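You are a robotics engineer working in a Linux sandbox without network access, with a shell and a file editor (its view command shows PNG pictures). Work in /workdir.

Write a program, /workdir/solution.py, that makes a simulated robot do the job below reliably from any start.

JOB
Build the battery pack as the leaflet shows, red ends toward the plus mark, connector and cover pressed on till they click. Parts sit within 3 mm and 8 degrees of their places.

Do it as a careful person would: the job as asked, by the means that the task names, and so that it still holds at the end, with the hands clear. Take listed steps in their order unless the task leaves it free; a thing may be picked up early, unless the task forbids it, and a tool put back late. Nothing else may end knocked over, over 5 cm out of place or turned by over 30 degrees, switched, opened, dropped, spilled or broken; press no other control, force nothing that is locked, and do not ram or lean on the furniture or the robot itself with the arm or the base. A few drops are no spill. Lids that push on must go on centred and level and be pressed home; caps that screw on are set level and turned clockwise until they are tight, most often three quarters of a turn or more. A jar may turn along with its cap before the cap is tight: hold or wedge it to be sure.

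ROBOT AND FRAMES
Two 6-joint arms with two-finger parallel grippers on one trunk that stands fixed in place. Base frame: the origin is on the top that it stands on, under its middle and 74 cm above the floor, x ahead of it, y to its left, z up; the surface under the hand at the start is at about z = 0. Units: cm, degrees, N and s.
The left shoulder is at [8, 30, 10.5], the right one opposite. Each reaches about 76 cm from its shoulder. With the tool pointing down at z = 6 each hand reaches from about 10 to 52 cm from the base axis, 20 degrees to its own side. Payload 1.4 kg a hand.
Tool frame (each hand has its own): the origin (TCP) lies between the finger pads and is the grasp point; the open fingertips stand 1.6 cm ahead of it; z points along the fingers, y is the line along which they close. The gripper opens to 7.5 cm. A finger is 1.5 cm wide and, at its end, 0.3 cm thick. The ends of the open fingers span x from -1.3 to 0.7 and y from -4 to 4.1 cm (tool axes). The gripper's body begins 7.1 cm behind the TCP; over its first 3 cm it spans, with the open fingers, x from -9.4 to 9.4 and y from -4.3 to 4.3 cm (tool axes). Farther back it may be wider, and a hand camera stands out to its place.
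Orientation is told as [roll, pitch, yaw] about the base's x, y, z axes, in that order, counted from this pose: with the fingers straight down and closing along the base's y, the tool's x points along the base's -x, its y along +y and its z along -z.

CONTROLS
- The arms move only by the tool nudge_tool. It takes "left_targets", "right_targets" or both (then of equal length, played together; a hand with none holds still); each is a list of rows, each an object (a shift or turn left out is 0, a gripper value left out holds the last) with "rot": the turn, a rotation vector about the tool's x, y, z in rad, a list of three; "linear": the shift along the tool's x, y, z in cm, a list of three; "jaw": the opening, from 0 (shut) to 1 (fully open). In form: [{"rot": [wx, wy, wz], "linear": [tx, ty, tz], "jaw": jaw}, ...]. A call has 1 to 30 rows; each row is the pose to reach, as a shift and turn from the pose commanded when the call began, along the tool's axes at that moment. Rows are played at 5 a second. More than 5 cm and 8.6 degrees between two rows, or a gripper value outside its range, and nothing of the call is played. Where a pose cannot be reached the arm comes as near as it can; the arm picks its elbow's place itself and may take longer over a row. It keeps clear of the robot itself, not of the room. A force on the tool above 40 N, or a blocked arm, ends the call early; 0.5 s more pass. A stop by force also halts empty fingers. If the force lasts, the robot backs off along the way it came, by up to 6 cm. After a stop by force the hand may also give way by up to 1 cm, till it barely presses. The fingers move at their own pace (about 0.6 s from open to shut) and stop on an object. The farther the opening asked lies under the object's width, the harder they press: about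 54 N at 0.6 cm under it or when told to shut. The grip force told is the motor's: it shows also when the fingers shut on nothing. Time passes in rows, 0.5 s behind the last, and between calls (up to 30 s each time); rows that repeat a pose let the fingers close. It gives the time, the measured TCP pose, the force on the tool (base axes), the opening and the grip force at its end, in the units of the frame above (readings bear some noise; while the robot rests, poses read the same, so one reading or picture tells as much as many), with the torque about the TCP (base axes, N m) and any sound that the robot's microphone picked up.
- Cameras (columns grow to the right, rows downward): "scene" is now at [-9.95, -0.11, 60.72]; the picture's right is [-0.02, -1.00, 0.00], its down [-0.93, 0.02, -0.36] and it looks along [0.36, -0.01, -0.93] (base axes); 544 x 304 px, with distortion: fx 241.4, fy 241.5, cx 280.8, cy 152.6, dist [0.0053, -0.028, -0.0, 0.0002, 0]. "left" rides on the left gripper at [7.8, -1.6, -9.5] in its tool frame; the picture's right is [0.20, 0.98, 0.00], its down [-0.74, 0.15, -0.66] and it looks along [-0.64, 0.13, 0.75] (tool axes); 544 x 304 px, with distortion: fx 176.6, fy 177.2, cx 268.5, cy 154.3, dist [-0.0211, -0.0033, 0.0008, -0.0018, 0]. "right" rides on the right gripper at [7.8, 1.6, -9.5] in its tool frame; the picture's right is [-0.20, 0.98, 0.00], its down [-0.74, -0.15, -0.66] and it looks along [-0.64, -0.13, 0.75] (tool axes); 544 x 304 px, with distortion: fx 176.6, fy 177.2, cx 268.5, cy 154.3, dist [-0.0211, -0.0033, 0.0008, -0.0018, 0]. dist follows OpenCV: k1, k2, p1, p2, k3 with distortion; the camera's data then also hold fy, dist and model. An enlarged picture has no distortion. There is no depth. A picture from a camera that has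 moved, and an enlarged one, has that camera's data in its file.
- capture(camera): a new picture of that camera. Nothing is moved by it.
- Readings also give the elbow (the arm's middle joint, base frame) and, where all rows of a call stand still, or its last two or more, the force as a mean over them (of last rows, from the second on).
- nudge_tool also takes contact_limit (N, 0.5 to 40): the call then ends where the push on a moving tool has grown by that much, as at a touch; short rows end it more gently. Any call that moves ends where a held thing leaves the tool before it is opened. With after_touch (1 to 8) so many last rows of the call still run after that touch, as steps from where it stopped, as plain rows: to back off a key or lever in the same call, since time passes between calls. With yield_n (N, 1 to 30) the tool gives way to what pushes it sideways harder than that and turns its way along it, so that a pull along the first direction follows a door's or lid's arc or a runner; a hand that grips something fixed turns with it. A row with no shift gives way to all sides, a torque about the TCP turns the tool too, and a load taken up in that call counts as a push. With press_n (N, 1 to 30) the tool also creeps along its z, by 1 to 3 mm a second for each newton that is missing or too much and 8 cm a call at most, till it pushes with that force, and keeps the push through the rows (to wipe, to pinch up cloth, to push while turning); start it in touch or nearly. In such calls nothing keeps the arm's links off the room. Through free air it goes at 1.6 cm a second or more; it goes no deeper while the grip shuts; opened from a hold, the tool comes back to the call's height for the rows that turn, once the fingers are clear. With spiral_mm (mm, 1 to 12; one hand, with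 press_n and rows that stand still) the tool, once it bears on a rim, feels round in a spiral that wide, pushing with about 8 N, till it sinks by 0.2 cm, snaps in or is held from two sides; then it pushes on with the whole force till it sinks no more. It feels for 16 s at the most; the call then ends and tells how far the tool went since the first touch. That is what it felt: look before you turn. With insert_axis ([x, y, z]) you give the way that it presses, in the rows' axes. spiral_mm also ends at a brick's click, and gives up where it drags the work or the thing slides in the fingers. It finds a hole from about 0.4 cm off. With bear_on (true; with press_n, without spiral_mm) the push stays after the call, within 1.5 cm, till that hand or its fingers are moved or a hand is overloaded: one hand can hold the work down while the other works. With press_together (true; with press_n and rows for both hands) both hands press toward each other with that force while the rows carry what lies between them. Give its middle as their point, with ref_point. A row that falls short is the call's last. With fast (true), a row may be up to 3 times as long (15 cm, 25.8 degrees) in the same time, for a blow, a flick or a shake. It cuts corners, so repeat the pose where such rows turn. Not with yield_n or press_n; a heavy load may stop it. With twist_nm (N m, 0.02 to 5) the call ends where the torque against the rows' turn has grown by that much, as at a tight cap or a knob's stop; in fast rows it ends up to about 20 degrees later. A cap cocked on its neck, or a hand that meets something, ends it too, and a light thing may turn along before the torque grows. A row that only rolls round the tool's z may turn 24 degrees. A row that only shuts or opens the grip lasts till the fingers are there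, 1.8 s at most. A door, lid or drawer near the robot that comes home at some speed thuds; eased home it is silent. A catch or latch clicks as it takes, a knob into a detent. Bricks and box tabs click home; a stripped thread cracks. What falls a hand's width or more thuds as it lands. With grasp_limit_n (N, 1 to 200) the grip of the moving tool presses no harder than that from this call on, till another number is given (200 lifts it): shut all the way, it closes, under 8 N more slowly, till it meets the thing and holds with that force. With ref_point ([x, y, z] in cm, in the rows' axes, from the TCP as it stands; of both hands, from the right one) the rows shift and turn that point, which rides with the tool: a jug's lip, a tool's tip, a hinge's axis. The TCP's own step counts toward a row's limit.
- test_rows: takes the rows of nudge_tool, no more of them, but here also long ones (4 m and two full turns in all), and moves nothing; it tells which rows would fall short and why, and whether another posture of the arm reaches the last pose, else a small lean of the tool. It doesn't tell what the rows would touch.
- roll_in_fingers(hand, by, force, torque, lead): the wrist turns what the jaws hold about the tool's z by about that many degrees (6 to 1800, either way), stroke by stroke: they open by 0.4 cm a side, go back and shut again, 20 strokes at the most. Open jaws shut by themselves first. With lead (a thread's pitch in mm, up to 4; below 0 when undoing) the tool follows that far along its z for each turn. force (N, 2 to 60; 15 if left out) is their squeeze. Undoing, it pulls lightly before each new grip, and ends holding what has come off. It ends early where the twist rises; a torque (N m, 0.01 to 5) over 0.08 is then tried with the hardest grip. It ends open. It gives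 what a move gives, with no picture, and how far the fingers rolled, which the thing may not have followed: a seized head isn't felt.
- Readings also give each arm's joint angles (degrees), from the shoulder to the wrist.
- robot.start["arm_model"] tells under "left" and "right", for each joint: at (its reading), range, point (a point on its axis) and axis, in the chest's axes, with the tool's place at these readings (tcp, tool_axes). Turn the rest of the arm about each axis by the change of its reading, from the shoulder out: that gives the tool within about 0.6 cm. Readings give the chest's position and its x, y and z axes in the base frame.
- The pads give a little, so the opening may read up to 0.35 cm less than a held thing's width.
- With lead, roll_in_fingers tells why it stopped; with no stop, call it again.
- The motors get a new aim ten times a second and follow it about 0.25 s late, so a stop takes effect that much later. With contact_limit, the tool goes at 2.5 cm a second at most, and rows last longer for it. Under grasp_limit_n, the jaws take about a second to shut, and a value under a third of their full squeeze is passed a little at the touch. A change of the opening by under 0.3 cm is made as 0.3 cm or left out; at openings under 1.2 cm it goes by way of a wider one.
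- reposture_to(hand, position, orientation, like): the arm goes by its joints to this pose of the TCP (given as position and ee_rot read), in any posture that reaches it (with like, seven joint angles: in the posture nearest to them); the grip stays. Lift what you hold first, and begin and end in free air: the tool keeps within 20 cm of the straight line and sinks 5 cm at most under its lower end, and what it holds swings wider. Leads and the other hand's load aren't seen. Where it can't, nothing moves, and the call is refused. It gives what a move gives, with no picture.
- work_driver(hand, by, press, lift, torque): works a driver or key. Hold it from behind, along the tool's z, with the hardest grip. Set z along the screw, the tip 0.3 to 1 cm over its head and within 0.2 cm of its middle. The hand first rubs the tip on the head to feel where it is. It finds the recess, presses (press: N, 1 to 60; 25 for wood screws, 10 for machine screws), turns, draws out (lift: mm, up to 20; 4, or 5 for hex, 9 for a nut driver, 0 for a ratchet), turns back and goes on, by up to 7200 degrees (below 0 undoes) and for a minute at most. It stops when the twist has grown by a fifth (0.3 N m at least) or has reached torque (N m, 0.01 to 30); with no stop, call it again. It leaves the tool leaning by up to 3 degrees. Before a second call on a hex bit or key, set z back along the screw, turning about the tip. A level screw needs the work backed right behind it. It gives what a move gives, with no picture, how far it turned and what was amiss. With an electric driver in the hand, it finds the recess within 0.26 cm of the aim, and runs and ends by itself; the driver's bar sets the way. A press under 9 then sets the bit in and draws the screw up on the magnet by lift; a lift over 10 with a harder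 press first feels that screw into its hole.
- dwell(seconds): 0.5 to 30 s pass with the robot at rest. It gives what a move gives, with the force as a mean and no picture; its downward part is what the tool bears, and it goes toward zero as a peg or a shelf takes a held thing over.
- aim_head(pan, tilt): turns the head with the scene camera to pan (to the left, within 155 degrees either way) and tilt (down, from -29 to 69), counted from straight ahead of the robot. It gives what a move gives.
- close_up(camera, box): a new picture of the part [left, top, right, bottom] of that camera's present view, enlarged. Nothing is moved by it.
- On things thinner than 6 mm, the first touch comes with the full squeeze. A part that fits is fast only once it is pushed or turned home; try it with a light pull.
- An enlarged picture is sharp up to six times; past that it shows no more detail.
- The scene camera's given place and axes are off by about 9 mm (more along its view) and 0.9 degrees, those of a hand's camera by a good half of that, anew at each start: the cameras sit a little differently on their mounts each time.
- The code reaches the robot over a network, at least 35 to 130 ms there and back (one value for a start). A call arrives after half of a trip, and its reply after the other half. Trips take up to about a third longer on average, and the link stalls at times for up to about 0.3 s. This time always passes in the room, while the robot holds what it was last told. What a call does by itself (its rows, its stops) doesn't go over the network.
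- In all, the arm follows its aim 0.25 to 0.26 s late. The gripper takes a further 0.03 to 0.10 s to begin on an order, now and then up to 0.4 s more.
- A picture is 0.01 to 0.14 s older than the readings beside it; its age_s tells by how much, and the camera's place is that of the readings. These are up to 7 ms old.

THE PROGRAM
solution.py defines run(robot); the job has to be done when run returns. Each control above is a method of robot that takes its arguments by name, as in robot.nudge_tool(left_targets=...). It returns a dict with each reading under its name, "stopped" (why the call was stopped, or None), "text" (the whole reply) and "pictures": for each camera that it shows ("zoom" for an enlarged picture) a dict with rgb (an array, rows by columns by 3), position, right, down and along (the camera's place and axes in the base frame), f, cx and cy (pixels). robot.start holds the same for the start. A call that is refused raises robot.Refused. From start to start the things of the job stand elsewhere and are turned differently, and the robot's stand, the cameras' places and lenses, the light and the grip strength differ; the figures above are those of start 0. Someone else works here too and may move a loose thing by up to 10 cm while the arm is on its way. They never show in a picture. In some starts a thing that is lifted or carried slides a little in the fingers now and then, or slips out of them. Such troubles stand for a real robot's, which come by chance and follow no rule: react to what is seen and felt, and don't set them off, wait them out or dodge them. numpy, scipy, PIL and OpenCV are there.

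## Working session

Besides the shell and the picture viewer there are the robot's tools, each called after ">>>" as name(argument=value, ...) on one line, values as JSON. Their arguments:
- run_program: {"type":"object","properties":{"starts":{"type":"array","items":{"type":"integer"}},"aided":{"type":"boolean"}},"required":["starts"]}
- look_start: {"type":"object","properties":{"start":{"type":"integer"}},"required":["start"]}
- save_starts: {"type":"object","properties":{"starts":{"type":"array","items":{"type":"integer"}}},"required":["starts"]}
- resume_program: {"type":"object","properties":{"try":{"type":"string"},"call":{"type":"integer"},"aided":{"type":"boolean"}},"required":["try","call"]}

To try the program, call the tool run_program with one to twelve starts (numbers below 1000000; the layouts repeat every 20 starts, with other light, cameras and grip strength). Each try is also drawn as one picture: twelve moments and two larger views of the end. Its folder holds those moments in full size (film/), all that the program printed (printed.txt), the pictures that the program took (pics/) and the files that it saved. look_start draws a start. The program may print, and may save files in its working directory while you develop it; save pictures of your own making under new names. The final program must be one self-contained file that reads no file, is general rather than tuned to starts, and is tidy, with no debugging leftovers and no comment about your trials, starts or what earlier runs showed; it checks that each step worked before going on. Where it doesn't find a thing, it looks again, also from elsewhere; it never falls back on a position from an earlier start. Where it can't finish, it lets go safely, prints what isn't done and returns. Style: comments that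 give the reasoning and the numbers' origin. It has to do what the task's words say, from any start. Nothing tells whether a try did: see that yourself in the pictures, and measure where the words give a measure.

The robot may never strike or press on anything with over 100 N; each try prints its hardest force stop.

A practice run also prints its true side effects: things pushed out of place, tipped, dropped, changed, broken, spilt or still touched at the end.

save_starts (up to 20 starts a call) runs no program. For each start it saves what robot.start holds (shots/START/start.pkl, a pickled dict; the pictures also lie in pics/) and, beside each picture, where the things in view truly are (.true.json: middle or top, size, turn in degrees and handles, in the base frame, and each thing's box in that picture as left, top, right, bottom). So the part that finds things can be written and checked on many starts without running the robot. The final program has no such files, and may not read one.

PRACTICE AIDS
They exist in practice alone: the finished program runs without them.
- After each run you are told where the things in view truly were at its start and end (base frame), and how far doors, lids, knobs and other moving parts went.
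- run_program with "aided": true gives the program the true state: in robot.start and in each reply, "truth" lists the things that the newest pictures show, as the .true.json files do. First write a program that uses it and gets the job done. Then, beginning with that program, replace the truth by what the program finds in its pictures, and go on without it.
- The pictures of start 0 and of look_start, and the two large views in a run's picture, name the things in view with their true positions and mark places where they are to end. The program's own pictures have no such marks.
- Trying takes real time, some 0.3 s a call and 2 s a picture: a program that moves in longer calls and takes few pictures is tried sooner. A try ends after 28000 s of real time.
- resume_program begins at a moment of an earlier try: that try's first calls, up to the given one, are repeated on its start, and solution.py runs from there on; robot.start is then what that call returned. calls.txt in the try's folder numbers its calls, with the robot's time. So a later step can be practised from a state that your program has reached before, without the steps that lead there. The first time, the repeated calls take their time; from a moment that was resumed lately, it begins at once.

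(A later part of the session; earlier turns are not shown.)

```bash
cd /workdir; cat dev/src/40_job.py | head -420
```

```text
# ------------------------------------------------------------------------------- parts

SAFE = 4.6          # what travels stays this high; the pack reaches to 3.3
AMPLE = 2.2         # opened so much wider than a part, the fingers clear the lugs that hold it
TROUBLES = 20       # so many, and the job is given up
# Where a part is tried, along and across its seat; the lead-ins catch 0.12 to each side.
TAPS = [(0, 0), (0, 0), (-.14, 0), (.14, 0), (0, .16), (0, -.16), (-.28, 0), (.28, 0),
        (-.14, .16), (.14, -.16), (-.14, -.16), (.14, .16)]
# A small sinking circle helps a part down the lead-ins; the soft arm follows only part of it.
WIGGLE = [(.4 * np.cos(a) * (i < 8), .4 * np.sin(a) * (i < 8), -.06 * i)
          for i, a in enumerate(np.arange(9) * np.pi / 4)]
HALF_TURN, TOPPLE, BACK = turn(180 * Z), turn(90 * X), frame(-7 * Z)


class Kind:
    """A sort of part: how to know it, hold it and set it in.

    depth: how far the fingertips reach down its sides. slides: places for them along it,
    toward the camera, the best first. entry: the height that its foot has to clear.
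    proud: felt to stay higher than this over its seat, it has caught on a wall.
    room: how much wider than the part the fingers may open at the seat. catch: how high
    its catch, if it has one, holds it over its seat till it is pressed.
    """

    def __init__(self, name, shape, key, depth, slides, entry, proud, room=.8, catch=0, keyed=False):
        self.name, self.shape, self.key, self.entry, self.proud = name, shape, key, entry, proud
        self.release, self.catch = shape.size[1] + room, catch
        self.turns = np.array([HERE] if keyed else [HERE, HALF_TURN])
        self.width, self.halo = shape.size[1], Shape([centred(shape.size + .4, WHITE)])
        holds = [(yaw, slide, .5 * rank) for yaw in (0, 180) for rank, slide in enumerate(slides)]
        if shape.size[0] < 5:       # a short part can be shifted about by its ends, too
            holds += [(90, 0, 1), (-90, 0, 1)]
        grasps, costs = [], []
        for (yaw, slide, cost), lean in itertools.product(holds, (0, 8, -8, 16, -16, 25, -25, 34, -34)):
            # Leaning about the closing line gains reach; the tip's lower corner keeps its depth.
            height = shape.high[2] - depth + np.ptp(TIP_X) / 2 * abs(np.sin(np.radians(lean)))
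            grasps.append(turn(yaw * Z) @ frame((slide, 0, height), np.diag([1, -1, -1]))
                          @ turn(lean * Y) @ frame(-TIP_MIDDLE))
            costs.append(cost + (lean / 14) ** 2)
        self.grasps, self.costs = np.array(grasps), np.array(costs)
        self.endwise = np.abs(self.grasps[:, 0, 1]) > .5
        self.upright, self.forms = self, [self]
        if shape.size[2] > 2 * self.width:
            # A thin part topples when it falls. Flat, it is a kind of its own, and is held by
            # an end to leave room for the other hand.
            end = shape.size[0] / 2 - .6
            flat = Kind(name, shape.posed(TOPPLE), key, self.width - .05, (end, -end), entry, proud)
            flat.upright = self
            self.forms.append(flat)

    def span(self, grasp):
        """The part's size between the fingers."""
        return np.abs(grasp[:3, 1]) @ self.shape.size

    def opening(self, grasp, wider=AMPLE):
        return min(self.span(grasp) + wider, WIDE)

    def raised(self, poses, height=SAFE):
        """The poses with the part's foot at a height."""
        foot = carry(poses, self.shape.box)[..., 2].min(-1)
        return shifted(poses, np.maximum(height - foot, 0)[..., None] * Z)


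class Part:
    def __init__(self, kind, pose):
        self.kind, self.pose = kind, pose
        self.home = pose            # where it last stood free


BOARD = Kind("board", board_shape(), GREEN, .72, (0, 2.4, -2.4, 4.5, -4.5), RIM, .5)
PLATES = {name: Kind(f"{name} plate", plate_shape(colour), colour, .72, (0, .6, -.6), RIM, .5)
          for name, colour in (("blue", BLUE), ("white", WHITE), ("red", RED))}
CELL = Kind("cell", cell_shape(), TEAL, 1.22, (0, .8, -.8), FLOOR + 1.8, .85, room=.35, keyed=True)
CONNECTOR = Kind("connector", connector_shape(), YELLOW, .7, (0, .5, -.5), SOCKET_RIM, .4, catch=.15)
COVER = Kind("cover", cover_shape(), RED, .85, (1, 2.5, 4, 6), FLOOR + 1.8, .6, catch=.15, keyed=True)

# The leaflet's steps, each with its parts and their seats. The plus mark is at -y.
TO_PLUS = turn(-90 * Z)
STEPS = [
    [Part(BOARD, frame((BOARD_X, 0, FLOOR + .9)) @ TO_PLUS)],
    [Part(PLATES[name], frame((-.365, PLATE_PITCH * place, FLOOR + .9)))
     for name, place in (("blue", 1.5), ("white", .5), ("white", -.5), ("red", -1.5))],
    [Part(CELL, frame((RIB_X + CHANNEL_PITCH * x, PLATE_PITCH * y, FLOOR + .9)) @ TO_PLUS)
     for x in (.5, -.5) for y in (1, 0, -1)],
    [Part(CONNECTOR, frame((0, SOCKET_Y, FLOOR + .8)))],
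    [Part(COVER, frame((0, 0, RIM + .6)) @ TO_PLUS)],
]


def things(parts):
    return [(part.kind.shape, part.pose) for part in parts]


def clearance(group, points, far=3.):
    """The least room between a set of points (or each of several sets) and a group of things."""
    return np.min([shape.clearance(pose, points, far).min(-1) for shape, pose in group], 0)


def surest(fits):
    return max(fits, key=lambda fit: fit.quality)


def around(shape, pose, margin):
    return carry(pose, shape.box + margin * np.sign(shape.box))


# --------------------------------------------------------------------------------- job

class Job:
    def __init__(self, robot):
        self.rig = Rig(robot)
        self.open = [seat for step in STEPS for seat in step]
        self.loose, self.built = [], []
        self.unchecked = None       # seat, arm and hand pose of a part just set in
        self.pads, self.leaflets = [], []
        self.clearings = None       # the bare table round each point of TABLE_GRID
        self.busy = None
        self.head_mount = None      # from the head camera's read pose to its true one
        self.failures = []          # arms and hand poses that have gone wrong
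        self.stray = None           # a part that may lie anyhow near its pose
        self.phantoms = []          # parts that a close look didn't find where they seemed to be

    def others(self, *but):
        """Everything on the table that is known."""
        return [(JIG, HERE), *self.pads, *things(p for p in self.loose + self.built if p not in but)]

    @property
    def tall(self):
        return [*self.leaflets, (ROBOT, self.rig.base)]

    # -- looking

    def find_jig(self, view):
        """Fixes the frame on the jig, and learns the head camera's mount from it."""
        search, told = Search(view, [TABLE_TOP]), view.pose
        search.hide([arm.limbs for arm in self.rig.arms])
        found = search.find(JIG, JIG_BLUE, lambda p: norm(p, axis=1) < 75)
        if not found or found[0][1] < .6:
            raise Trouble("the jig isn't to be seen")
        fit = Fit(JIG, found[0][0], [view], [], (.7, .7, 1, .03, .03, 1.5), reaches=(14, 6, 2.5))
        # The camera's own place is the less sure one: the jig stands on the table.
        sight = fit.pose[:3, 3] - view.eye
        self.rig.base = inv(shifted(fit.pose, -sight * fit.pose[2, 3] / sight[2]))
        view.pose = inv(fit.pose) @ told
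        self.head_mount = inv(self.rig.base @ told) @ view.pose
        self.pads, self.leaflets = list(search.pads()), list(search.leaflets())

    def survey(self):
        """Looks over the table with the head's camera."""
        self.park()
        self.rig.call("aim_head", pan=0, tilt=60)
        view = self.rig.look("scene", zoom=2.85)
        if self.head_mount is None:
            self.find_jig(view)
        else:
            view.pose = view.pose @ self.head_mount
        self.loose = []
        self.clearings = self.collect(view, [arm.limbs for arm in self.rig.arms]).clearings(TABLE_GRID)

    def fit_loose(self, kind, guess, view, others, doubt=1):
        """Fits a part that rests on its foot; the long cover may lie aslant on a mat's edge."""
        spread = (.3, .3, .3, .03, 1.5, 2) if kind is COVER else (.2, .2, .003, .03, .2, 3)
        reach = max(doubt * view.f / norm(guess[:3, 3] - view.eye) / 2, 5)
        return Fit(kind.shape, guess, [view], others, np.multiply(spread, (doubt, doubt, 1, 1, 1, 1)),
                   guess, (reach, max(reach / 3, 4), 2.5))

    def identify(self, search, kind, region, others):
        """Fits of a kind in a view, the surest first. Their merit is the share of colour
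        times the share of edges that fit."""
        found = []
        # Shade can hide a white plate's end, so plates are also tried farther along.
        slides = (0, 1, -1, 2, -2) if kind.key == WHITE else (0,)
        for pose, share in search.find(kind.shape, kind.key, region)[:9]:
            fit = surest(self.fit_loose(kind, guess, search.view, others)
                         for guess in pose @ frame(np.outer(slides, X)))
            found.append((share * fit.quality, fit))
        note("   identify", kind.name, [(round(float(m), 2), *p.pose[:2, 3].round(1).tolist()) for m, p in found])
        return sorted(found, key=lambda f: -f[0])

    def collect(self, view, hidden):
        """Adds the parts that are still wanted and that a view shows."""
        search = Search(view, [TABLE_TOP, *self.pads])
        search.hide([*hidden, (JIG, HERE), *self.tall, *things(self.built)])
        # Large parts first: their red and white is then not taken for a plate's.
        for kind in (COVER, CELL, BOARD, CONNECTOR, *PLATES.values()):
            search.hide([(p.kind.halo, p.pose) for p in self.loose])
            count = sum(seat.kind is kind for seat in self.open) - len(self.known(kind))
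            if count > 0:
                found = self.identify(search, kind, self.near_work, self.others())
                self.loose += [Part(kind, fit.pose) for merit, fit in found
                               if self.credible(kind, fit.pose, merit)][:count]
        return search

    def credible(self, kind, pose, merit):
        """Even in shade a part shows half its colour and half its edges. More is asked where
        a close look has found nothing before, and nothing can stand inside the jig."""
        doubts = sum(p.kind is kind and norm(between(p.pose, pose)[:3]) < 3 for p in self.phantoms)
        outside = JIG.clearance(HERE, carry(pose, kind.shape.box)).min() > -.3
        return outside and merit > .24 + .1 * doubts

    def look_round(self, arm):
        self.collect(arm.look(zoom=1.9), [arm.fingers, self.rig.partner(arm).limbs])

    def known(self, kind):
        return [part for part in self.loose if part.kind is kind]

    def taken(self, kind, pose, but=None):
        """Whether another part of the kind is known to be at a pose."""
        return any(part.kind is kind and norm(between(part.pose, pose)[:3]) < 1.3
                   for part in self.loose + self.built if part is not but)

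    def comb(self, kind):
        """Looks for a part with the hands' cameras, from all round each arm's foot."""
        for arm, swing in itertools.product(self.rig.arms, (130, 90, 50, 10, -30)):
            self.park(but=arm)
            self.swing(arm, np.r_[swing, DRAWN_IN[1], 0])
            self.look_round(arm)
            if self.known(kind):
                return
        missed = [part for part in self.phantoms if part.kind is kind]
        raise Trouble(f"no {kind.name} is to be seen", *missed[-1:])

    def near_work(self, points):
        return (norm(points, axis=1) < 46) & (carry(inv(self.rig.base), points)[:, 0] > -8)

    def calibrate(self, arm):
        """Finds where the hand's camera sits, from the fingers in its picture."""
        for gap, spread, reaches in ((7., (.4, .4, .3, .5, .5, .5), (40, 16, 6, 3)),
                                     (1.5, (.1, .1, .05, .1, .1, .1), (8, 3))):
            arm.set_gap(gap)
            shape, hand = arm.fingers
            view = arm.look(carry(hand, np.array(list(itertools.product(
                (-3, 1.5), (-gap / 2 - 2, gap / 2 + 2), (-3, 2.5))))), 2.3)
            fit = Fit(shape, hand, [view], self.others(), spread, frame(hand[:3, 3]), reaches)
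            if fit.quality < .3:
                raise Trouble("the fingers aren't to be made out")
            arm.mount = inv(fit.pose) @ view.pose

    def anchor(self, arm, view):
        """Corrects a hand camera's view by the jig in it; gives the hand's true pose."""
        shape, sway, others = JIG, np.repeat((.3, 1), 3), self.others()[1:]
        if self.open[0].kind is COVER:
            # The cover's edges look like the case's, and the strip left to see tells little.
            shape, sway, others = BED, .4 * sway, [(CASE, HERE), *others]

        def fitted(doubt, reaches):
            hand = view.pose @ inv(arm.mount)
            held = [(arm.load.kind.shape, hand @ arm.grip)] if arm.load else []
            return Fit(shape, HERE, [view], [(arm.fingers[0], hand), *held, *others],
                       doubt * sway, frame(hand[:3, 3]), reaches)

        fit = fitted(1, (16, 6, 3))
        if fit.quality < .55:       # the case's many parallel edges can be taken for each other
            fit = surest([fit, fitted(2, (32, 12, 6, 3))])
        view.pose = inv(fit.pose) @ view.pose
        fit = fitted(.2, (2.5,))
        view.pose = inv(fit.pose) @ view.pose
        if fit.quality < .25:
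            raise Trouble("the jig isn't to be made out")
        return view.pose @ inv(arm.mount)

    def sight_jig(self, arm, view):
        arm.learn(self.anchor(arm, view))

    def touch_jig(self, arm):
        """Pictures tell the fingers' distance from the camera to 3 mm only. A look while
        they stand on the case's floor tells it better."""
        poses = np.array([seat.pose for seat in STEPS[2]])
        cost = self.efforts(arm, CELL, CELL.grasps, poses, []) + CELL.costs
        place, grasp = np.unravel_index(cost.argmin(), cost.shape)
        hand = poses[place] @ CELL.grasps[grasp]
        self.travel(arm, shifted(hand, 3 * Z), 0)
        self.sight_jig(arm, self.look_at_tips(arm))
        arm.trim(shifted(hand, .8 * Z), .1)
        arm.shift(-2.4 * Z, longest=(.4, 8))
        view = self.look_at_tips(arm)
        hand = self.anchor(arm, view)
        tip = min(carry(hand, hand_points(0)[0]), key=lambda point: point[2])
        ray = tip - view.eye
        note("   touch", round(tip[2] - FLOOR, 2))
        if abs(tip[2] - FLOOR) < .6:
            arm.move_origin(ray / ray[2] * (FLOOR - tip[2]) @ hand[:3, :3])
        arm.relax()
        self.rise(arm)

    def meet_jig(self, arm):
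        """An arm's first looks at the jig, from three postures, teach it its errors."""
        stands = np.array([frame((x, y, 10)) @ turn(yaw * Z) @ turn((180 + lean) * Y)
                           for x, y, yaw, lean in itertools.product(
                               (-12, -4, 0), (-9, 0, 9), range(-90, 91, 30), (0, -15, -30))])
        cameras = stands @ arm.mount
        cost = np.array([angle(c[:3, 2], -c[:3, 3]) for c in cameras]) / 10
        # The black fingers are measured at the first stand, clear of the black case and cover.
        eyes, tips = cameras[:, None, :3, 3], carry(stands, np.array([(0, 0, TIP), (-3, 0, -2)]))
        ground = eyes + (tips - eyes) * eyes[..., 2:] / (eyes - tips)[..., 2:]
        dark = [(JIG, HERE), *things(p for p in self.loose if p.kind is COVER)]
        shaded = clearance(dark, ground) < 4
        for first in (True, False, False):
            _, joints, room = arm.solve(stands)
            best = np.argmin(cost + 100 * (room < 6) + 20 * first * shaded)
            self.travel(arm, stands[best])
            if first:
                self.calibrate(arm)
                view = arm.look()
                found = Search(view, [TABLE_TOP]).find(JIG, JIG_BLUE, lambda p: norm(p, axis=1) < 20)
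                if not found:
                    raise Trouble("the hand's camera doesn't see the jig")
                view = arm.rig.look(arm.side, inv(found[0][0]) @ view.pose, around(JIG, HERE, 1), 1.8)
                view.pose = inv(Fit(JIG, HERE, [view], [], (.4, .4, .6, 3, 3, 2),
                                    reaches=(24, 10, 4)).pose) @ view.pose
            else:
                view = arm.look(around(JIG, HERE, 0), 1.8)
            self.sight_jig(arm, view)
            cost += 6 * np.exp(-(norm(joints - joints[best], axis=1) / 50) ** 2)
        self.touch_jig(arm)
        arm.met_jig = True

    def sight_part(self, arm, part, view):
        """Finds a loose part's pose anew in a view of the hand's camera: by its colours, and
        by its edges alone, as a face in the arm's shadow loses its colour. True if it lies
        about where it was thought to; otherwise its grasp has to be planned again."""
        kind, before, others = part.kind, part.pose, [arm.fingers, *self.others(part)]
        search = Search(view, [TABLE_TOP, *self.pads])
        search.hide([arm.fingers])
        found = self.identify(search, kind, lambda p: kind.shape.clearance(before, p) < 2, others)
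        fits = [fit for _, fit in found if not self.taken(kind, fit.pose, but=part)]
        fit = surest([*fits[:1], self.fit_loose(kind, before, view, others, 2.5)])
        note("   sighted", [round(float(f.quality), 2) for f in (*fits[:1], fit)], between(before, fit.pose))
        if fit.quality > .35:
            part.pose = max(fit.pose @ kind.turns, key=lambda p: p[:3, 0] @ before[:3, 0])
            return norm(between(before, part.pose) / (2.5, 2.5, 2.5, 15, 15, 15)) < 1
        count = len(self.known(kind))
        self.loose.remove(part)
        self.phantoms.append(part)
        self.look_round(arm)
        if len(self.known(kind)) < count:
            raise Trouble(f"the {kind.name} isn't where it was")
        return False

    def sight_load(self, arm, view, first=False):
        """Finds how the held part sits in the fingers. One view tells too little of its depth
        and pitch; those are kept as they were when it was taken. Between the pads it can only
        slide along, so a later look moves it across only if that fits much better."""
        kind, pose = arm.load.kind, arm.hand @ arm.grip
        closing, up = arm.hand[:3, 1], pose[:3, 2]
        pivot = frame(carry(arm.hand, (TIP - .3) * Z), np.c_[np.cross(closing, up), closing, up])
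        free, slid = (Fit(kind.shape, pose, [view], [arm.fingers, *self.others()], spread, pivot)
                      for spread in ((.15, .04, .003, .03, .03, .3), (.2, .002, .003, .02, .02, .02)))
        fit = free if first or free.quality > slid.quality + .2 else slid
        note("   load q%.2f" % fit.quality, fit.step[:6], "FREE" * (fit is free and not first))
        if fit.quality < .1:
            raise Trouble(f"the {kind.name} isn't to be made out in the fingers")
        arm.grip = inv(arm.hand) @ fit.pose

    def still_there(self, arm, part):
        """A last look from right over a part: someone else may have moved it meanwhile."""
        view = self.look_at_tips(arm, part.kind)
        fit = self.fit_loose(part.kind, part.pose, view, [arm.fingers, *self.others(part)])
        note("   last %s q%.2f n%d" % (part.kind.name, fit.quality, fit.count), between(part.pose, fit.pose))
        return fit.quality > .25

    def look_at_tips(self, arm, kind=CELL):
        """One picture of the fingertips, a part's near half and what lies round them."""
        half = min(kind.shape.size[0] / 2, 5.5)
        return arm.look(carry(arm.hand, np.array([(half + 1, 0, 2), (-1, 0, 2)])), 2.)

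    # -- planning

    def efforts(self, arm, kind, grasps, poses, obstacles, wider=AMPLE):
        """What each grasp costs at each pose; without end where it can't be had."""
        hands = (poses[:, None] @ grasps).reshape(-1, 4, 4)
        above = (kind.raised(poses)[:, None] @ grasps).reshape(-1, 4, 4)
        readings, joints, room = arm.solve(np.vstack([hands, above]))
        room = room.reshape(2, -1).min(0)
        cost = np.where(room > 3, np.maximum(10 - room, 0) / 4, np.inf)
        # With the elbow bent by over 135 degrees the gripper comes close to its own arm;
        # by under 38, a small step of the hand is a large one of the joints.
        elbow = joints[:, 2].reshape(2, -1)
        cost += (np.maximum(elbow[0] - 135, 0) + np.maximum(38 - elbow.min(0), 0)) / 2
        for failed, hand in self.failures:
            if failed is arm:
                cost += 5 * np.exp(-np.sum((between(hands, hand) / (3, 3, 3, 25, 25, 25)) ** 2, 1))
        able = np.flatnonzero(np.isfinite(cost))
        opened = [hand_points(kind.opening(grasp, wider)) for grasp in grasps]
        fingers, body = (np.array(points)[able % len(grasps)] for points in zip(*opened))
        for at, points, keep, group in (
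                (hands, fingers, .4, [*obstacles, *self.leaflets]),
                (hands, body, 1.5, [*obstacles, *self.leaflets, TABLE_TOP]),
                (readings, np.hstack([fingers, body]), 1., [(ROBOT, HERE)])):
            clear = clearance(group, carry(at[able], points), keep + 1.5)
            cost[able] += np.where(clear > keep - 1, 12 * np.maximum(keep - clear, 0), np.inf)
        # The robot halts its hand up to 2 cm short of its own body, so more room there is better.
        cost[able] += 2 * np.maximum(2.5 - clear, 0)
        return cost.reshape(len(poses), -1)

    def clear_places(self, part):
        """Poses in which a part could stand on the bare table, the nearest to the jig first."""
        shape = part.kind.shape
        # The fingers want 2 cm round it; the table counts as clear along its middle line.
        line = np.linspace(-.5, .5, 7)[:, None] * shape.size[0] * X
        spots = TABLE_GRID[::2, ::6][self.clearings[::2, ::6] > 2 + shape.size[1] / 2]
        turns = turn(np.arange(0, 360, 45)[:, None] * Z)
        poses = (frame(spots - shape.low[2] * Z)[:, None] @ turns).reshape(-1, 4, 4)
        lines = carry(poses, line)
        cells = np.round(lines - TABLE_GRID[0, 0])[..., :2].astype(int)
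        cells = np.clip(cells, 0, np.subtract(self.clearings.shape, 1))
        room = self.clearings[cells[..., 0], cells[..., 1]].min(1)
        poses = poses[np.minimum(room, clearance(self.others(part), lines, 5)) > 2 + shape.size[1] / 2]
        return poses[np.argsort(norm(poses[:, :2, 3], axis=1), kind="stable")][:240]

    def plan(self, seats):
        """The arm, the part, the grasp, the seat and the pose to go on with. Parts of a kind
        are shared out among their seats so that as many as can go straight in. Where none
        can, the seat is None and the pose a place on the table from which the part can."""
        kind = seats[0].kind
        seats = [seat for seat in seats if seat.kind is kind]
        parts = self.known(kind)
```

```bash
cd /workdir; sed -n 420,962p dev/src/40_job.py
```

```text
        def costs(poses, obstacles):        # by pose, arm and grasp
            return np.stack([self.efforts(arm, kind, kind.grasps, np.array(poses), obstacles)
                             for arm in self.rig.arms], 1)

        taking = np.vstack([costs([part.pose], self.others(part)) for part in parts]) + kind.costs
        taking += [[.3 * (arm is not self.busy)] for arm in self.rig.arms]
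        seating = np.array([costs(seat.pose @ kind.turns, []) for seat in seats])
        seating[..., kind.endwise] = np.inf
        direct = taking[:, None, None] + seating
        least = np.minimum(direct.min((2, 3, 4)), 1e3)
        p, s = min(zip(*linear_sum_assignment(least)), key=lambda pair: least[pair])
        if least[p, s] > 10 and len(places := self.clear_places(parts[p])):
            resting = costs(places, self.others(parts[p]))
            onward = (resting + kind.costs + seating[s].min(0)).min((1, 2), keepdims=True)
            detour = taking[p] + resting + onward
            if detour.min() + 6 < least[p, s]:
                place, a, g = np.unravel_index(detour.argmin(), detour.shape)
                return self.rig.arms[a], parts[p], kind.grasps[g], None, places[place]
        if least[p, s] == 1e3:
            raise Trouble(f"no grasp brings the {kind.name} to its seat")
        t, a, g = np.unravel_index(direct[p, s].argmin(), direct[p, s].shape)
        return self.rig.arms[a], parts[p], kind.grasps[g], seats[s], seats[s].pose @ kind.turns[t]

    # -- moving

    @staticmethod
    def routes(start, end):
        """Ways between joint angles, the plainest first: straight or drawn in, and with the
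        wrist turned on the way, afterwards or beforehand."""
        shorter = max(start, end, key=lambda joints: joints[2])[1:5]
        for wrist, (share, via) in itertools.product(
                ((start[5], end[5]), start[5], end[5]),
                ((0, shorter), (.5, DRAWN_IN[0]), (1, DRAWN_IN[0]), (1, DRAWN_IN[1]), (1, shorter))):
            stops = np.array([start, start, end, end])
            stops[1:3, 1:5] += share * (via - stops[1:3, 1:5])
            stops[1:3, 5] = wrist
            yield np.vstack([np.linspace(a, b, int(norm(b - a) / 5) + 2)[1:]
                             for a, b in zip(stops, stops[1:]) if norm(b - a) > 0] + [end])

    def swing(self, arm, end, gap=None):
        """Takes the arm to joint angles, by the way that keeps best off what stands tall."""
        bodies = [(np.vstack(hand_points(arm.gap)), self.tall)]
        if arm.load:
            edges = np.vstack(np.linspace(*np.split(arm.load.kind.shape.box, 2), 9))
            bodies.append((carry(arm.grip, edges), [*self.leaflets, (POSTS, self.rig.base)]))
        least = np.inf
        for joints in self.routes(arm.joints, end):
            hands = arm.hands_at(joints)
            lowest = np.min([carry(hands, points)[..., 2].min(1) for points, _ in bodies], 0)
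            lift = np.maximum(min(SAFE, lowest[-1]) - lowest, 0)[:, None] * Z
            clear = [clearance(group, carry(shifted(hands, lift), points)) for points, group in bodies]
            # 2.5 cm of room are enough; one close pass counts for more than many fair ones.
            risk = np.sum(np.maximum(2.5 - np.array(clear), 0) ** 4)
            if risk < .7 * least - .1:
                least, poses = risk, shifted(arm.linkage.forward(joints)[0], lift)
            if least < .1:
                break
        if not arm.play(list(poses), gap):
            raise Trouble("the arm was stopped on its way")

    def travel(self, arm, hand, gap=None):
        self.park(but=arm)
        _, (end,), (room,) = arm.solve(hand[None])
        if room < 0:
            raise Trouble("a pose is out of reach")
        self.swing(arm, end, gap)

    def park(self, but=None):
        """One arm works at a time, while the other is parked."""
        for arm in self.rig.arms:
            if arm is not but and norm(arm.joints - PARKED) > 10:
                self.swing(arm, PARKED)
        self.busy = but

    def rise(self, arm):
        """Lifts the hand and its load to the height for travelling."""
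        points = carry(arm.hand @ arm.grip, arm.load.kind.shape.box) if arm.load else arm.tips
        arm.shift(max(SAFE + .2 - points[:, 2].min(), 0) * Z, longest=(1.2, 8))
        note("   rise lag", round(norm(between(arm.read, arm.commanded)[:3]), 2)) if norm(between(arm.read, arm.commanded)[:3]) > .7 else 0
        # A free hand comes to rest within a centimetre of its command.
        if arm.load and norm(between(arm.read, arm.commanded)[:3]) > 1.6:
            arm.relax()
            part = arm.unload()
            arm.set_gap(arm.gap + 1)
            raise Trouble(f"the {part.kind.name} is held back by something", part)

    def step_aside(self, arm, kind, hand):
        """Thin parts are looked at between the open fingers from 4 cm beside the hand's pose,
        where their faces show."""
        aside = frame(np.sign(arm.mount[1, 3]) * 4 * (kind is not COVER) * Y)
        stands = hand @ np.array([aside, inv(aside), HERE])
        clear = clearance(self.tall, carry(stands, np.vstack(hand_points(WIDE))))
        good = (arm.solve(stands)[2] > 1) & (clear > 2.2)
        self.travel(arm, stands[np.argmax(good | (0, 0, 1))], WIDE)

    def feel(self, arm, level):
        """Sets the fingertips on what lies under them, with about 3 N; tells how far over
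        a level that is."""
        if not arm.shift((level - .7 - arm.tips[:, 2].min()) * Z, longest=(.4, 8)):
            raise Trouble("the hand was stopped on its way down")
        arm.relax()
        return arm.tips[:, 2].min() - level

    def sound(self, arm, part):
        """How much higher than thought the ground beside a part is, if it is free to touch.
        The hand is never 0.9 cm off, so then it has met something else."""
        ground = part.pose[2, 3] + part.kind.shape.low[2]
        landed = arm.tips + (ground + .35 - arm.tips[:, 2].min()) * Z
        if clearance(self.others(part), landed) < .25:
            return 0
        over = self.feel(arm, ground)
        note("   sound", round(over, 2))
        return over * (over < .9)

    def pick(self, arm, part, grasp):
        """Takes a part up, unless it turns out to lie elsewhere."""
        kind = part.kind
        self.step_aside(arm, kind, kind.raised(part.pose) @ grasp)
        view = arm.look(around(kind.shape, part.pose, 1), 2 if kind.shape.size[0] > 10 else 2.6)
        if not self.sight_part(arm, part, view):
            return
        over = kind.shape.high[2] - carry(grasp, TIP * Z)[2] + .5
        self.travel(arm, kind.raised(part.pose) @ grasp, kind.opening(grasp))
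        arm.trim(shifted(part.pose @ grasp, over * Z), .1)
        if not self.still_there(arm, part):
            return self.rise(arm)
        if kind is not COVER:
            sight = part.pose[:3, 3] - view.eye
            part.pose = shifted(part.pose, sight / sight[2] * self.sound(arm, part))
        arm.trim(part.pose @ grasp, .07)
        self.take_hold(arm, part)
        self.loose.remove(part)
        part.home = part.pose
        self.sight_load(arm, self.look_at_tips(arm, kind), first=True)
        self.rise(arm)

    def take_hold(self, arm, part):
        kind = part.kind
        arm.set_gap(0)
        # The pads square the part up and centre it.
        grip = inv(arm.hand) @ part.pose
        square = Rotation.align_vectors([Y], [grip[:3, :3] @ np.round(grip[1, :3])])[0].as_matrix()
        grip = frame(grip[:3, 3] * (1, 0, 1), square @ grip[:3, :3])
        # Shut on a part, the fingers press with about 54 N.
        if not arm.grips(kind.span(inv(grip))) or arm.reading("grasp_force") < 20:
            arm.set_gap(kind.opening(inv(grip)))
            raise Trouble(f"the fingers didn't close on the {kind.name}", part)
        arm.load, arm.grip = part, grip

    def line_up(self, arm, pose):
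        """Brings the held part just over a pose. The readings are good for a short way only,
        so it is looked at till the last correction is a small one."""
        kind = arm.load.kind
        goal = kind.raised(pose, kind.entry + .45)
        for _ in range(4):
            view = self.look_at_tips(arm, kind)
            self.sight_jig(arm, view)
            self.sight_load(arm, view)
            miss = carry(arm.hand @ arm.grip, kind.shape.box) - carry(goal, kind.shape.box)
            note("   miss", np.abs(miss).max(0))
            near = np.abs(miss).max() < .5
            arm.trim(goal @ inv(arm.grip), .04 if near else .15)
            if near:
                return

    def work_in(self, arm, pose):
        """Lowers the held part into its seat.

        The soft arm gives about 5 N for each centimetre that the command lies beyond what it
        touches. A part that bears on a wall jams when it is dragged, so it is lifted and
        set on again a little aside.
        """
        kind = arm.load.kind
        self.travel(arm, kind.raised(pose) @ inv(arm.grip))
        depth = min(kind.entry - carry(pose, kind.shape.box)[:, 2].min(), 1.8)
        away = -unit(np.cross(np.cross(Z, arm.hand[:3, 0]), Z))
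        # Glare lengthens the part's near end, so it seems 0.06 cm nearer the camera than it
        # is. A plate's far wall has no lead-in, so plates keep 0.05 toward the near one.
        aim = shifted(pose, -.06 * away * (kind is not COVER) - .05 * X * (kind in PLATES.values()))
        for tap, (along, across) in enumerate(TAPS):
            self.line_up(arm, shifted(aim, along * away + across * np.cross(Z, away)))
            down = (arm.hand @ arm.grip)[2, 3] - pose[2, 3] + max(.9 - depth, 0)
            arm.shift(-down * Z, longest=(.25, 8))
            if kind is not CELL:
                arm.play(shifted(arm.commanded, WIGGLE))
            arm.relax()
            held = arm.hand @ arm.grip
            miss = between(pose, held)
            note("left", miss, along, across)
            if norm(miss[:2]) < .6 and miss[2] < kind.proud:
                return
            # A wall's top is felt 0.1 cm too high. If it seems higher still, the part hangs
            # lower than thought, and so lies farther along the camera's line of sight.
            ray, lower = held[:3, 3] - (arm.hand @ arm.mount)[:3, 3], miss[2] - depth - .1
            if tap == 0 and lower > .12:
                arm.grip = inv(arm.hand) @ shifted(held, -ray / ray[2] * min(lower, .5))
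            arm.shift(max(depth + .6 - between(pose, arm.hand @ arm.grip)[2], .5) * Z)
        raise Trouble(f"the {kind.name} doesn't go into its seat")

    def looks_seated(self, arm, part, hand):
        self.rise(arm)
        self.step_aside(arm, part.kind, shifted(hand, 3 * Z))
        view = arm.look(around(part.kind.shape, part.pose, 0), 2.)
        self.sight_jig(arm, view)
        fit = Fit(part.kind.shape, part.pose, [view], [arm.fingers, *self.others(part)],
                  (.05, .003, .3, .03, 2, .03), part.pose, (16, 6, 3))
        note("seated", part.kind.name, between(part.pose, fit.pose).round(2), round(fit.quality, 2))
        return -.4 < fit.step[2] < .2 + part.kind.catch and fit.quality > .15

    def handiest(self, part):
        """An arm, and its hand's pose with the fingertips on the middle of a part's top. The
        arm at work and its present posture are the best known."""
        kind = part.kind
        touches = shifted(kind.grasps, kind.shape.high * Z - carry(kind.grasps, TIP_MIDDLE[None])[:, 0])
        cost = np.array([self.efforts(arm, kind, touches, part.pose[None], [])[0] + kind.costs
                         + 5 * (arm is not self.busy)
                         + norm(between(arm.hand, part.pose @ touches)[:, 3:], axis=1) / 30
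                         for arm in self.rig.arms])
        a, t = np.unravel_index(cost.argmin(), cost.shape)
        return self.rig.arms[a], part.pose @ touches[t]

    def poise(self, part, gap):
        """Brings fingertips over the middle of a part's top."""
        arm, hand = self.handiest(part)
        self.travel(arm, part.kind.raised(part.pose) @ inv(part.pose) @ hand, gap)
        self.sight_jig(arm, self.look_at_tips(arm, part.kind))
        arm.trim(shifted(hand, 1.2 * Z), .07)
        return arm, hand

    def feels_seated(self, part):
        """With one end on a wall, a part's middle stands 0.45 cm too high."""
        arm, _ = self.poise(part, 0)
        over = self.feel(arm, carry(part.pose, part.kind.shape.high * Z)[2])
        note("   felt", round(over, 2))
        self.rise(arm)
        return abs(over - part.kind.catch) < .3

    def press_home(self, part):
        """Presses on the part's middle; true once its catch is heard. Through a grip the
        bending wrist would prise it up again, and on a single point it would tip; so the
        fingertips stand on it, a little apart."""
        arm, hand = self.poise(part, .4 * part.kind.width)
        for _ in range(16):
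            # Catches take at 24 N at the most; the robot stops itself at 40 N.
            if self.rig.latched or arm.reading("wrist_force")[2] > 30:
                break
            drift = np.clip(between(hand, arm.hand)[:3], -.2, .2) * (1, 1, 0)
            arm.shift(-.7 * Z - drift, longest=(.25, 8))
            note("   press", between(hand, arm.hand), arm.reading("wrist_force"))
        arm.relax()
        self.rise(arm)
        return self.rig.latched

    def place(self, arm, seat, pose, grasp):
        part = arm.load
        self.rig.latched = False
        self.work_in(arm, pose)
        arm.set_gap(part.kind.release)
        part.pose, arm.load = pose, None
        self.built.append(part)
        self.unchecked = seat, arm, pose @ grasp

    def check(self, seat, arm, hand):
        """Makes sure of the part that was set in last. If it doesn't sit, it is taken out."""
        part, kind = self.built[-1], seat.kind
        # A picture tells heights poorly, so touch has the last word.
        seated = self.looks_seated(arm, part, hand) or self.feels_seated(part)
        if seated and (not kind.catch or self.press_home(part)):
            self.open.remove(seat)
            self.unchecked = None
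            return
        self.unchecked, self.stray = None, self.built.pop()
        if looker := self.locate(part):
            self.fetch(looker, part)
        raise Trouble(f"the {kind.name} doesn't sit in its seat")

    def set_down(self, arm, pose):
        """Stands the held part on the table and lets it go."""
        part = arm.load
        self.travel(arm, part.kind.raised(pose) @ inv(arm.grip))
        arm.trim(shifted(pose, .7 * Z) @ inv(arm.grip), .2)
        arm.shift(-1.6 * Z, longest=(.25, 8))
        arm.relax()
        arm.set_gap(part.kind.opening(inv(arm.grip)))
        part.pose, arm.load = pose, None
        self.loose.append(part)
        self.rise(arm)

    def free_hands(self):
        """Gets the hands up and empty, whatever has gone wrong."""
        for arm in self.rig.arms:
            self.rise(arm)
            if not (part := arm.load):
                continue
            places = np.array([*self.clear_places(part), part.home])
            cost = self.efforts(arm, part.kind, inv(arm.grip)[None], places, self.others())
            if part.kind is COVER and np.isinf(cost.min()):     # it has no room but on the pack
                self.place(arm, self.open[0], self.open[0].pose, inv(arm.grip))
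                self.rise(arm)
            else:
                cost[-1] = 10       # its old place is the second choice
                self.set_down(arm, places[cost.argmin()])

    # -- getting back what has fallen

    def look_twice(self, part):
        """An arm, and its searches of two views of a part's place, from 4.5 cm to either side.
        Where the place is hard to reach they are taken from nearer the jig's front."""
        place, ways = part.pose, np.array(list(itertools.product(range(0, 180, 30), (0, 5, 10))))
        spots = (*place[:2, 3], SAFE + 1.2) + ways[:, 1:] * unit((-10, 0, 0) - place[:3, 3] * (1, 1, 0))
        yaws = np.degrees(np.arctan2(place[1, 0], place[0, 0])) + ways[:, :1]
        pairs = (frame(spots) @ turn(yaws * Z))[:, None] @ frame(np.outer((-4.5, 4.5), Y))
        cost = np.array([self.efforts(arm, CELL, CELL.grasps, np.vstack(pairs), [], WIDE)
                         .reshape(len(pairs), 2, -1).sum(1) + CELL.costs + (arm is not self.busy)
                         + 3 * np.sin(np.radians(ways[:, :1])) + ways[:, 1:] for arm in self.rig.arms])
        a, pair, grasp = np.unravel_index(cost.argmin(), cost.shape)
        arm, searches = self.rig.arms[a], []
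        for hand in pairs[pair] @ CELL.grasps[grasp]:
            self.travel(arm, hand, WIDE)
            view = arm.look(zoom=1.9)
            # The jig makes the view more exact, unless the cover hides an unknown part of it.
            if JIG.clearance(HERE, place[None, :3, 3], 9) < 6 and part.kind is not COVER:
                self.sight_jig(arm, view)
            searches.append(Search(view, []))
            searches[-1].hide([arm.fingers, *self.tall, *[(p.kind.halo, p.pose) for p in self.loose]])
        return arm, searches

    def may_rest(self, kind, pose):
        """Whether a part could lie so: the right way up for its kind, on something and in nothing."""
        def gap(*but):
            others = [TABLE_TOP, *self.others(*but)]
            skins = np.vstack([carry(at, shape.skin[0]) for shape, at in others])
            return min(clearance(others, carry(pose, kind.shape.skin[0])),
                       clearance([(kind.shape, pose)], skins))

        inside = self.built if kind is COVER else []        # the cover is hollow
        return pose[2, 2] > .6 and gap() < .7 and gap(*inside) > -.55 and not self.taken(kind, pose)

    def guesses(self, part, first, second):
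        """Kinds and rough poses for a stray part: in a seat, or within 13 cm of where it was
        lost, on the table, the jig, the case or the cells."""
        def near(points):
            return norm((points - part.pose[:3, 3])[..., :2], axis=-1) < 13

        yield from ((seat.kind, seat.pose) for seat in self.open
                    if seat.kind is part.kind.upright and near(seat.pose[:3, 3]))
        for kind, level in itertools.product(part.kind.upright.forms, (.01, FLOOR, RIM, FLOOR + 1.8)):
            first.supports = [(Shape([centred((400, 400, level), TABLE)]), frame(level / 2 * Z))]
            found = [pose for pose, _ in first.find(kind.shape, kind.key, near)]
            for pose in [pose for pose in found if not self.taken(kind, pose)][:2]:
                pose = first.climb(kind.shape, kind.key, pose, second)[-1]
                if kind is CELL:        # it is round, so any side may count as its top
                    pose = pose @ turn(np.degrees(np.arctan2(-pose[2, 1], pose[2, 2])) * X)
                yield from ((kind, pose), (kind, pose @ HALF_TURN))

    def locate(self, part):
        """Finds how a stray part lies; gives the arm that has seen it, if any."""
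        self.loose = [other for other in self.loose if other is not part]
        for _ in range(2):
            arm, searches = self.look_twice(part)
            found = [(0, None, None)]
            for kind, guess in self.guesses(part, *searches):
                fit = Fit(kind.shape, guess, [search.view for search in searches], self.others(),
                          (.2, .15, .2, .1 if kind is CELL else 5, 2, 2), guess)
                if self.may_rest(kind, fit.pose):
                    shares = [s.score(kind.shape, kind.key, fit.pose[None])[1] for s in searches]
                    found.append((np.mean(shares) * fit.quality, kind, fit.pose))
            note("   located", [(round(float(m), 2), f is f.upright, *p[:3, 3].round(1).tolist()) for m, f, p in sorted(found[1:], key=lambda f: -f[0])[:4]])
            merit, kind, pose = max(found, key=lambda f: f[0])
            if merit < .2:
                self.phantoms.append(part)
                return None
            before, part.kind, part.pose = part.pose, kind, pose
            if norm(between(before, pose)[:2]) < 4:     # else it is looked at from nearer
                break
        return arm

    def fetch(self, looker, part):
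        """Takes a part up however it lies, and turns it upright. It may lie among other things,
        so the fingers open only a little wider than it is."""
        kind, wider = part.kind, (1.2, .5)
        cost = np.array([[self.efforts(arm, kind, kind.grasps, part.pose[None], self.others(), w)[0]
                          + kind.costs + 2 * (arm is not looker) - w for w in wider]
                         for arm in self.rig.arms])
        if np.isinf(cost.min()):
            raise Trouble(f"no grasp reaches the {kind.name}")
        a, w, g = np.unravel_index(cost.argmin(), cost.shape)
        arm, grasp = self.rig.arms[a], kind.grasps[g]
        note("   fetch", arm.side, wider[w], grasp[:3, 3], grasp[:3, 2], cost.min().round(1), part.pose[:3, 3], part.pose[:3, 2])
        self.failures.append((arm, part.pose @ grasp))
        over = kind.shape.high[2] - carry(grasp, TIP * Z)[2] + .7
        hover = part.pose @ frame(over * Z)
        self.travel(arm, kind.raised(hover) @ grasp, kind.opening(grasp, wider[w]))
        arm.trim(hover @ grasp, .07)
        # A flat part has to be taken right at the ground, so the fingers go on till they bear.
        arm.shift(-(over + .5 * (kind is not kind.upright)) * part.pose[:3, 2], longest=(.4, 8))
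        arm.relax()
        self.take_hold(arm, part)
        self.rise(arm)
        self.sight_load(arm, self.look_at_tips(arm, kind), first=True)
        if kind is not kind.upright:
            self.hand_over(arm)
        self.stray = None

    def meeting(self, giver, taker):
        """Where two hands can both hold a toppled part, each leaning by 45 degrees to its own
        side: the pose of the part as an upright one, and both grasps on it."""
        kind = giver.load.kind.upright
        poses = np.array([self.rig.base @ frame((x, 0, z)) @ turn(yaw * Z) @ turn(roll * X)
                          for x, z, yaw, roll in itertools.product(
                              (24, 32), (12, 17), range(0, 360, 30), (-45, 45))])

        def costs(arm, grasps):
            return sum(self.efforts(arm, kind, grasps @ step, poses, []) for step in (HERE, BACK))

        taking, plans = costs(taker, kind.grasps) + kind.costs, []
        for held in inv(giver.grip @ giver.load.kind.turns @ TOPPLE):
            cost = taking + costs(giver, held[None])
            for g, grasp in enumerate(kind.grasps):
                fingers, body = (carry(grasp, points) for points in hand_points(kind.opening(grasp)))
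                cost[:, g] += (12 * max(.8 - giver.fingers[0].clearance(held, fingers).min(), 0)
                               + max(6 - cdist(body, carry(held, hand_points(0)[1])).min(), 0))
            p, g = np.unravel_index(cost.argmin(), cost.shape)
            plans.append((cost.min(), poses[p], held, kind.grasps[g]))
        cost, *plan = min(plans, key=lambda plan: plan[0])
        note("   hand over", cost.round(1), (inv(self.rig.base) @ plan[0])[:3, 3], plan[0][:3, 0], plan[1][:3, 3], plan[1][:3, 0], plan[2][:3, 3], plan[2][:3, 0])
        if cost > 15:
            raise Trouble(f"the hands can't pass the {kind.name} between them")
        return plan

    def hand_over(self, giver):
        """Stands a toppled part up by passing it to the other hand, at right angles to the first."""
        taker = self.rig.partner(giver)
        lying, (pose, held, grasp) = giver.load, self.meeting(giver, taker)
        part, views = Part(lying.kind.upright, pose), []
        # Each hand comes and goes along its own fingers.
        self.travel(giver, pose @ held @ BACK)
        self.swing(taker, taker.solve((pose @ grasp @ BACK)[None])[1][0], part.kind.opening(grasp))
        try:
            giver.trim(pose @ held, .2)
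            for aside in (-2.5, 2.5):
                taker.trim(pose @ grasp @ frame((0, aside, -3.5)), .5)
                views.append(taker.look(around(part.kind.shape, pose, 1.5), 2.))
            fit = Fit(part.kind.shape, giver.hand @ inv(held), views, [giver.fingers, *self.others()],
                      np.repeat((.4, 3), 3), reaches=(28, 10, 4, 2.5))
            if fit.quality < .3:
                raise Trouble(f"the {part.kind.name} isn't to be made out in the other hand")
            part.pose, part.home = fit.pose, lying.home
            for short in (2, 0):
                taker.trim(fit.pose @ grasp @ frame(-short * Z), .1)
            self.take_hold(taker, part)
            giver.load = None
            giver.set_gap(giver.gap + 1.2)
        finally:
            for arm in sorted((giver, taker), key=lambda arm: arm.load is not None):
                arm.play([arm.commanded @ BACK])

    def retrieve(self):
        """Sees to a stray part. It may have fallen into a seat, or stand well where it is."""
        part = self.stray
        if arm := self.locate(part):
            kind, corners = part.kind, carry(part.pose, part.kind.shape.box)
            seats = [(seat, pose) for seat in self.open for pose in seat.pose @ kind.turns
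                     if seat.kind is kind
                     and np.all(np.abs(between(pose, part.pose)) < (.35, .35, .45, 8, 8, 8))]
            if seats:
                seat, part.pose = seats[0]
                self.built.append(part)
                self.unchecked = seat, *self.handiest(part)
            # A thin part's roll is hard to tell from above, and the pads right up to 30 degrees.
            elif (kind is not kind.upright or np.any(np.abs(part.pose[2, :2]) > (.14, .5))
                  or corners[:, 2].min() > .9 or JIG.clearance(HERE, corners).min() < 1):
                self.fetch(arm, part)
        self.stray = None

    # -- the whole job

    def advance(self):
        """Brings one more part to its seat, or nearer to it."""
        seats = next(seats for step in STEPS if (seats := [seat for seat in step if seat in self.open]))
        kind = seats[0].kind
        if not self.known(kind):
            self.comb(kind)
        # A hand pose counts as a failure till it has proved good, so another is tried next.
        for _ in range(3):
            arm, part, grasp, seat, pose = self.plan(seats)
            self.failures.append((arm, part.pose @ grasp))
            self.pick(arm, part, grasp)
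            if arm.load:
                break
        else:
            raise Trouble(f"the {kind.name} keeps turning up elsewhere")
        self.failures[-1] = arm, pose @ grasp
        if seat:
            self.place(arm, seat, pose, grasp)
        else:
            self.set_down(arm, pose)
        self.failures.pop()

    def build(self):
        """After any trouble the hands are freed and the table is looked over anew."""
        for _ in range(TROUBLES):
            try:
                self.free_hands()
                if self.stray:
                    self.retrieve()
                    self.free_hands()
                self.survey()
                for arm in self.rig.arms:
                    if not arm.met_jig:
                        self.meet_jig(arm)
                while self.open:
                    if not self.unchecked:
                        self.advance()
                    if self.unchecked:
                        self.check(*self.unchecked)
                return
            except self.rig.mishaps as mishap:
                note("TROUBLE", mishap)
                print(f"Trouble: {mishap}.")
                self.stray = getattr(mishap, "stray", None) or self.stray

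    def withdraw(self):
        """Lets go of what is still held and takes the hands clear."""
        for _ in range(3):
            with contextlib.suppress(*self.rig.mishaps):
                self.free_hands()
                self.park()
                return
        print("Not done: the hands aren't clear.")


def run(robot):
    job = Job(robot)
    try:
        job.build()
    finally:
        job.withdraw()
    if job.open:
        print("Not done:", ", ".join(seat.kind.name for seat in job.open))
    else:
        print("The pack is built.")
```

```bash
cd /workdir; grep -n "seated board\|felt\|\] left\|TROUBLE\|tap" runs/057_start5112/notes.txt | head -80
```

```text
47:[72] TROUBLE the board has slipped out of the fingers
74:[99] TROUBLE the fingers didn't close on the board
133:[176] left [-0.03  0.12  0.45  0.38 -0.54 -0.15] 0 0
136:[180]    fit220 looks_seated board q0.38 n104 [ 0.04 -0.   -0.18  0.    5.7   0.    0.17]
137:[180] seated board [-0.   -0.04 -0.18  5.7  -0.    0.  ] 0.38
148:[197] TROUBLE the blue plate has slipped out of the fingers
189:[219] TROUBLE the fingers didn't close on the blue plate
259:[302] left [-0.12  0.06  0.03  0.49 -0.62  0.11] 0 0
265:[313]    felt 0.08
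279:[331] TROUBLE the white plate has slipped out of the fingers
328:[384] TROUBLE the white plate has slipped out of the fingers
369:[405] TROUBLE the fingers didn't close on the white plate
431:[471] left [-0.01  0.12 -0.02  0.54 -0.85  0.05] 0 0
445:[489] TROUBLE the red plate has slipped out of the fingers
489:[539] left [ 0.01  0.03  0.03  0.69 -0.59 -0.29] 0 0
504:[559] TROUBLE the cell has slipped out of the fingers
531:[619] left [-0.11 -0.03  0.2   0.15  0.01  0.08] 0 0
546:[638] TROUBLE the cell has slipped out of the fingers
596:[706] left [-0.1  -0.04 -0.15 -0.14  0.25 -0.13] 0 0
616:[736] left [ 0.12  0.32  1.02  0.43 -0.83  0.05] 0 0
620:[743] left [ 0.08 -0.15  0.12 -0.46 -0.16 -0.05] 0 0
635:[760] TROUBLE the cell has slipped out of the fingers
674:[812] left [-0.06 -0.01  0.31  0.1  -0.09 -0.06] 0 0
694:[845] left [ 0.2   0.31  1.72  1.68 -0.86 -0.1 ] 0 0
698:[853] left [ 0.02 -0.05  0.17 -0.02  0.04 -0.01] 0 0
719:[881] left [ 0.01  0.03  0.27 -0.04 -0.33 -0.19] 0 0
735:[900] TROUBLE the connector has slipped out of the fingers
760:[961] TROUBLE no grasp brings the connector to its seat
770:[1006] TROUBLE no grasp brings the connector to its seat
780:[1051] TROUBLE no grasp brings the connector to its seat
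790:[1096] TROUBLE no grasp brings the connector to its seat
800:[1141] TROUBLE no grasp brings the connector to its seat
810:[1186] TROUBLE no grasp brings the connector to its seat
820:[1231] TROUBLE no grasp brings the connector to its seat
830:[1276] TROUBLE no grasp brings the connector to its seat
840:[1321] TROUBLE no grasp brings the connector to its seat
850:[1366] TROUBLE no grasp brings the connector to its seat
860:[1411] TROUBLE no grasp brings the connector to its seat
870:[1456] TROUBLE no grasp brings the connector to its seat
```

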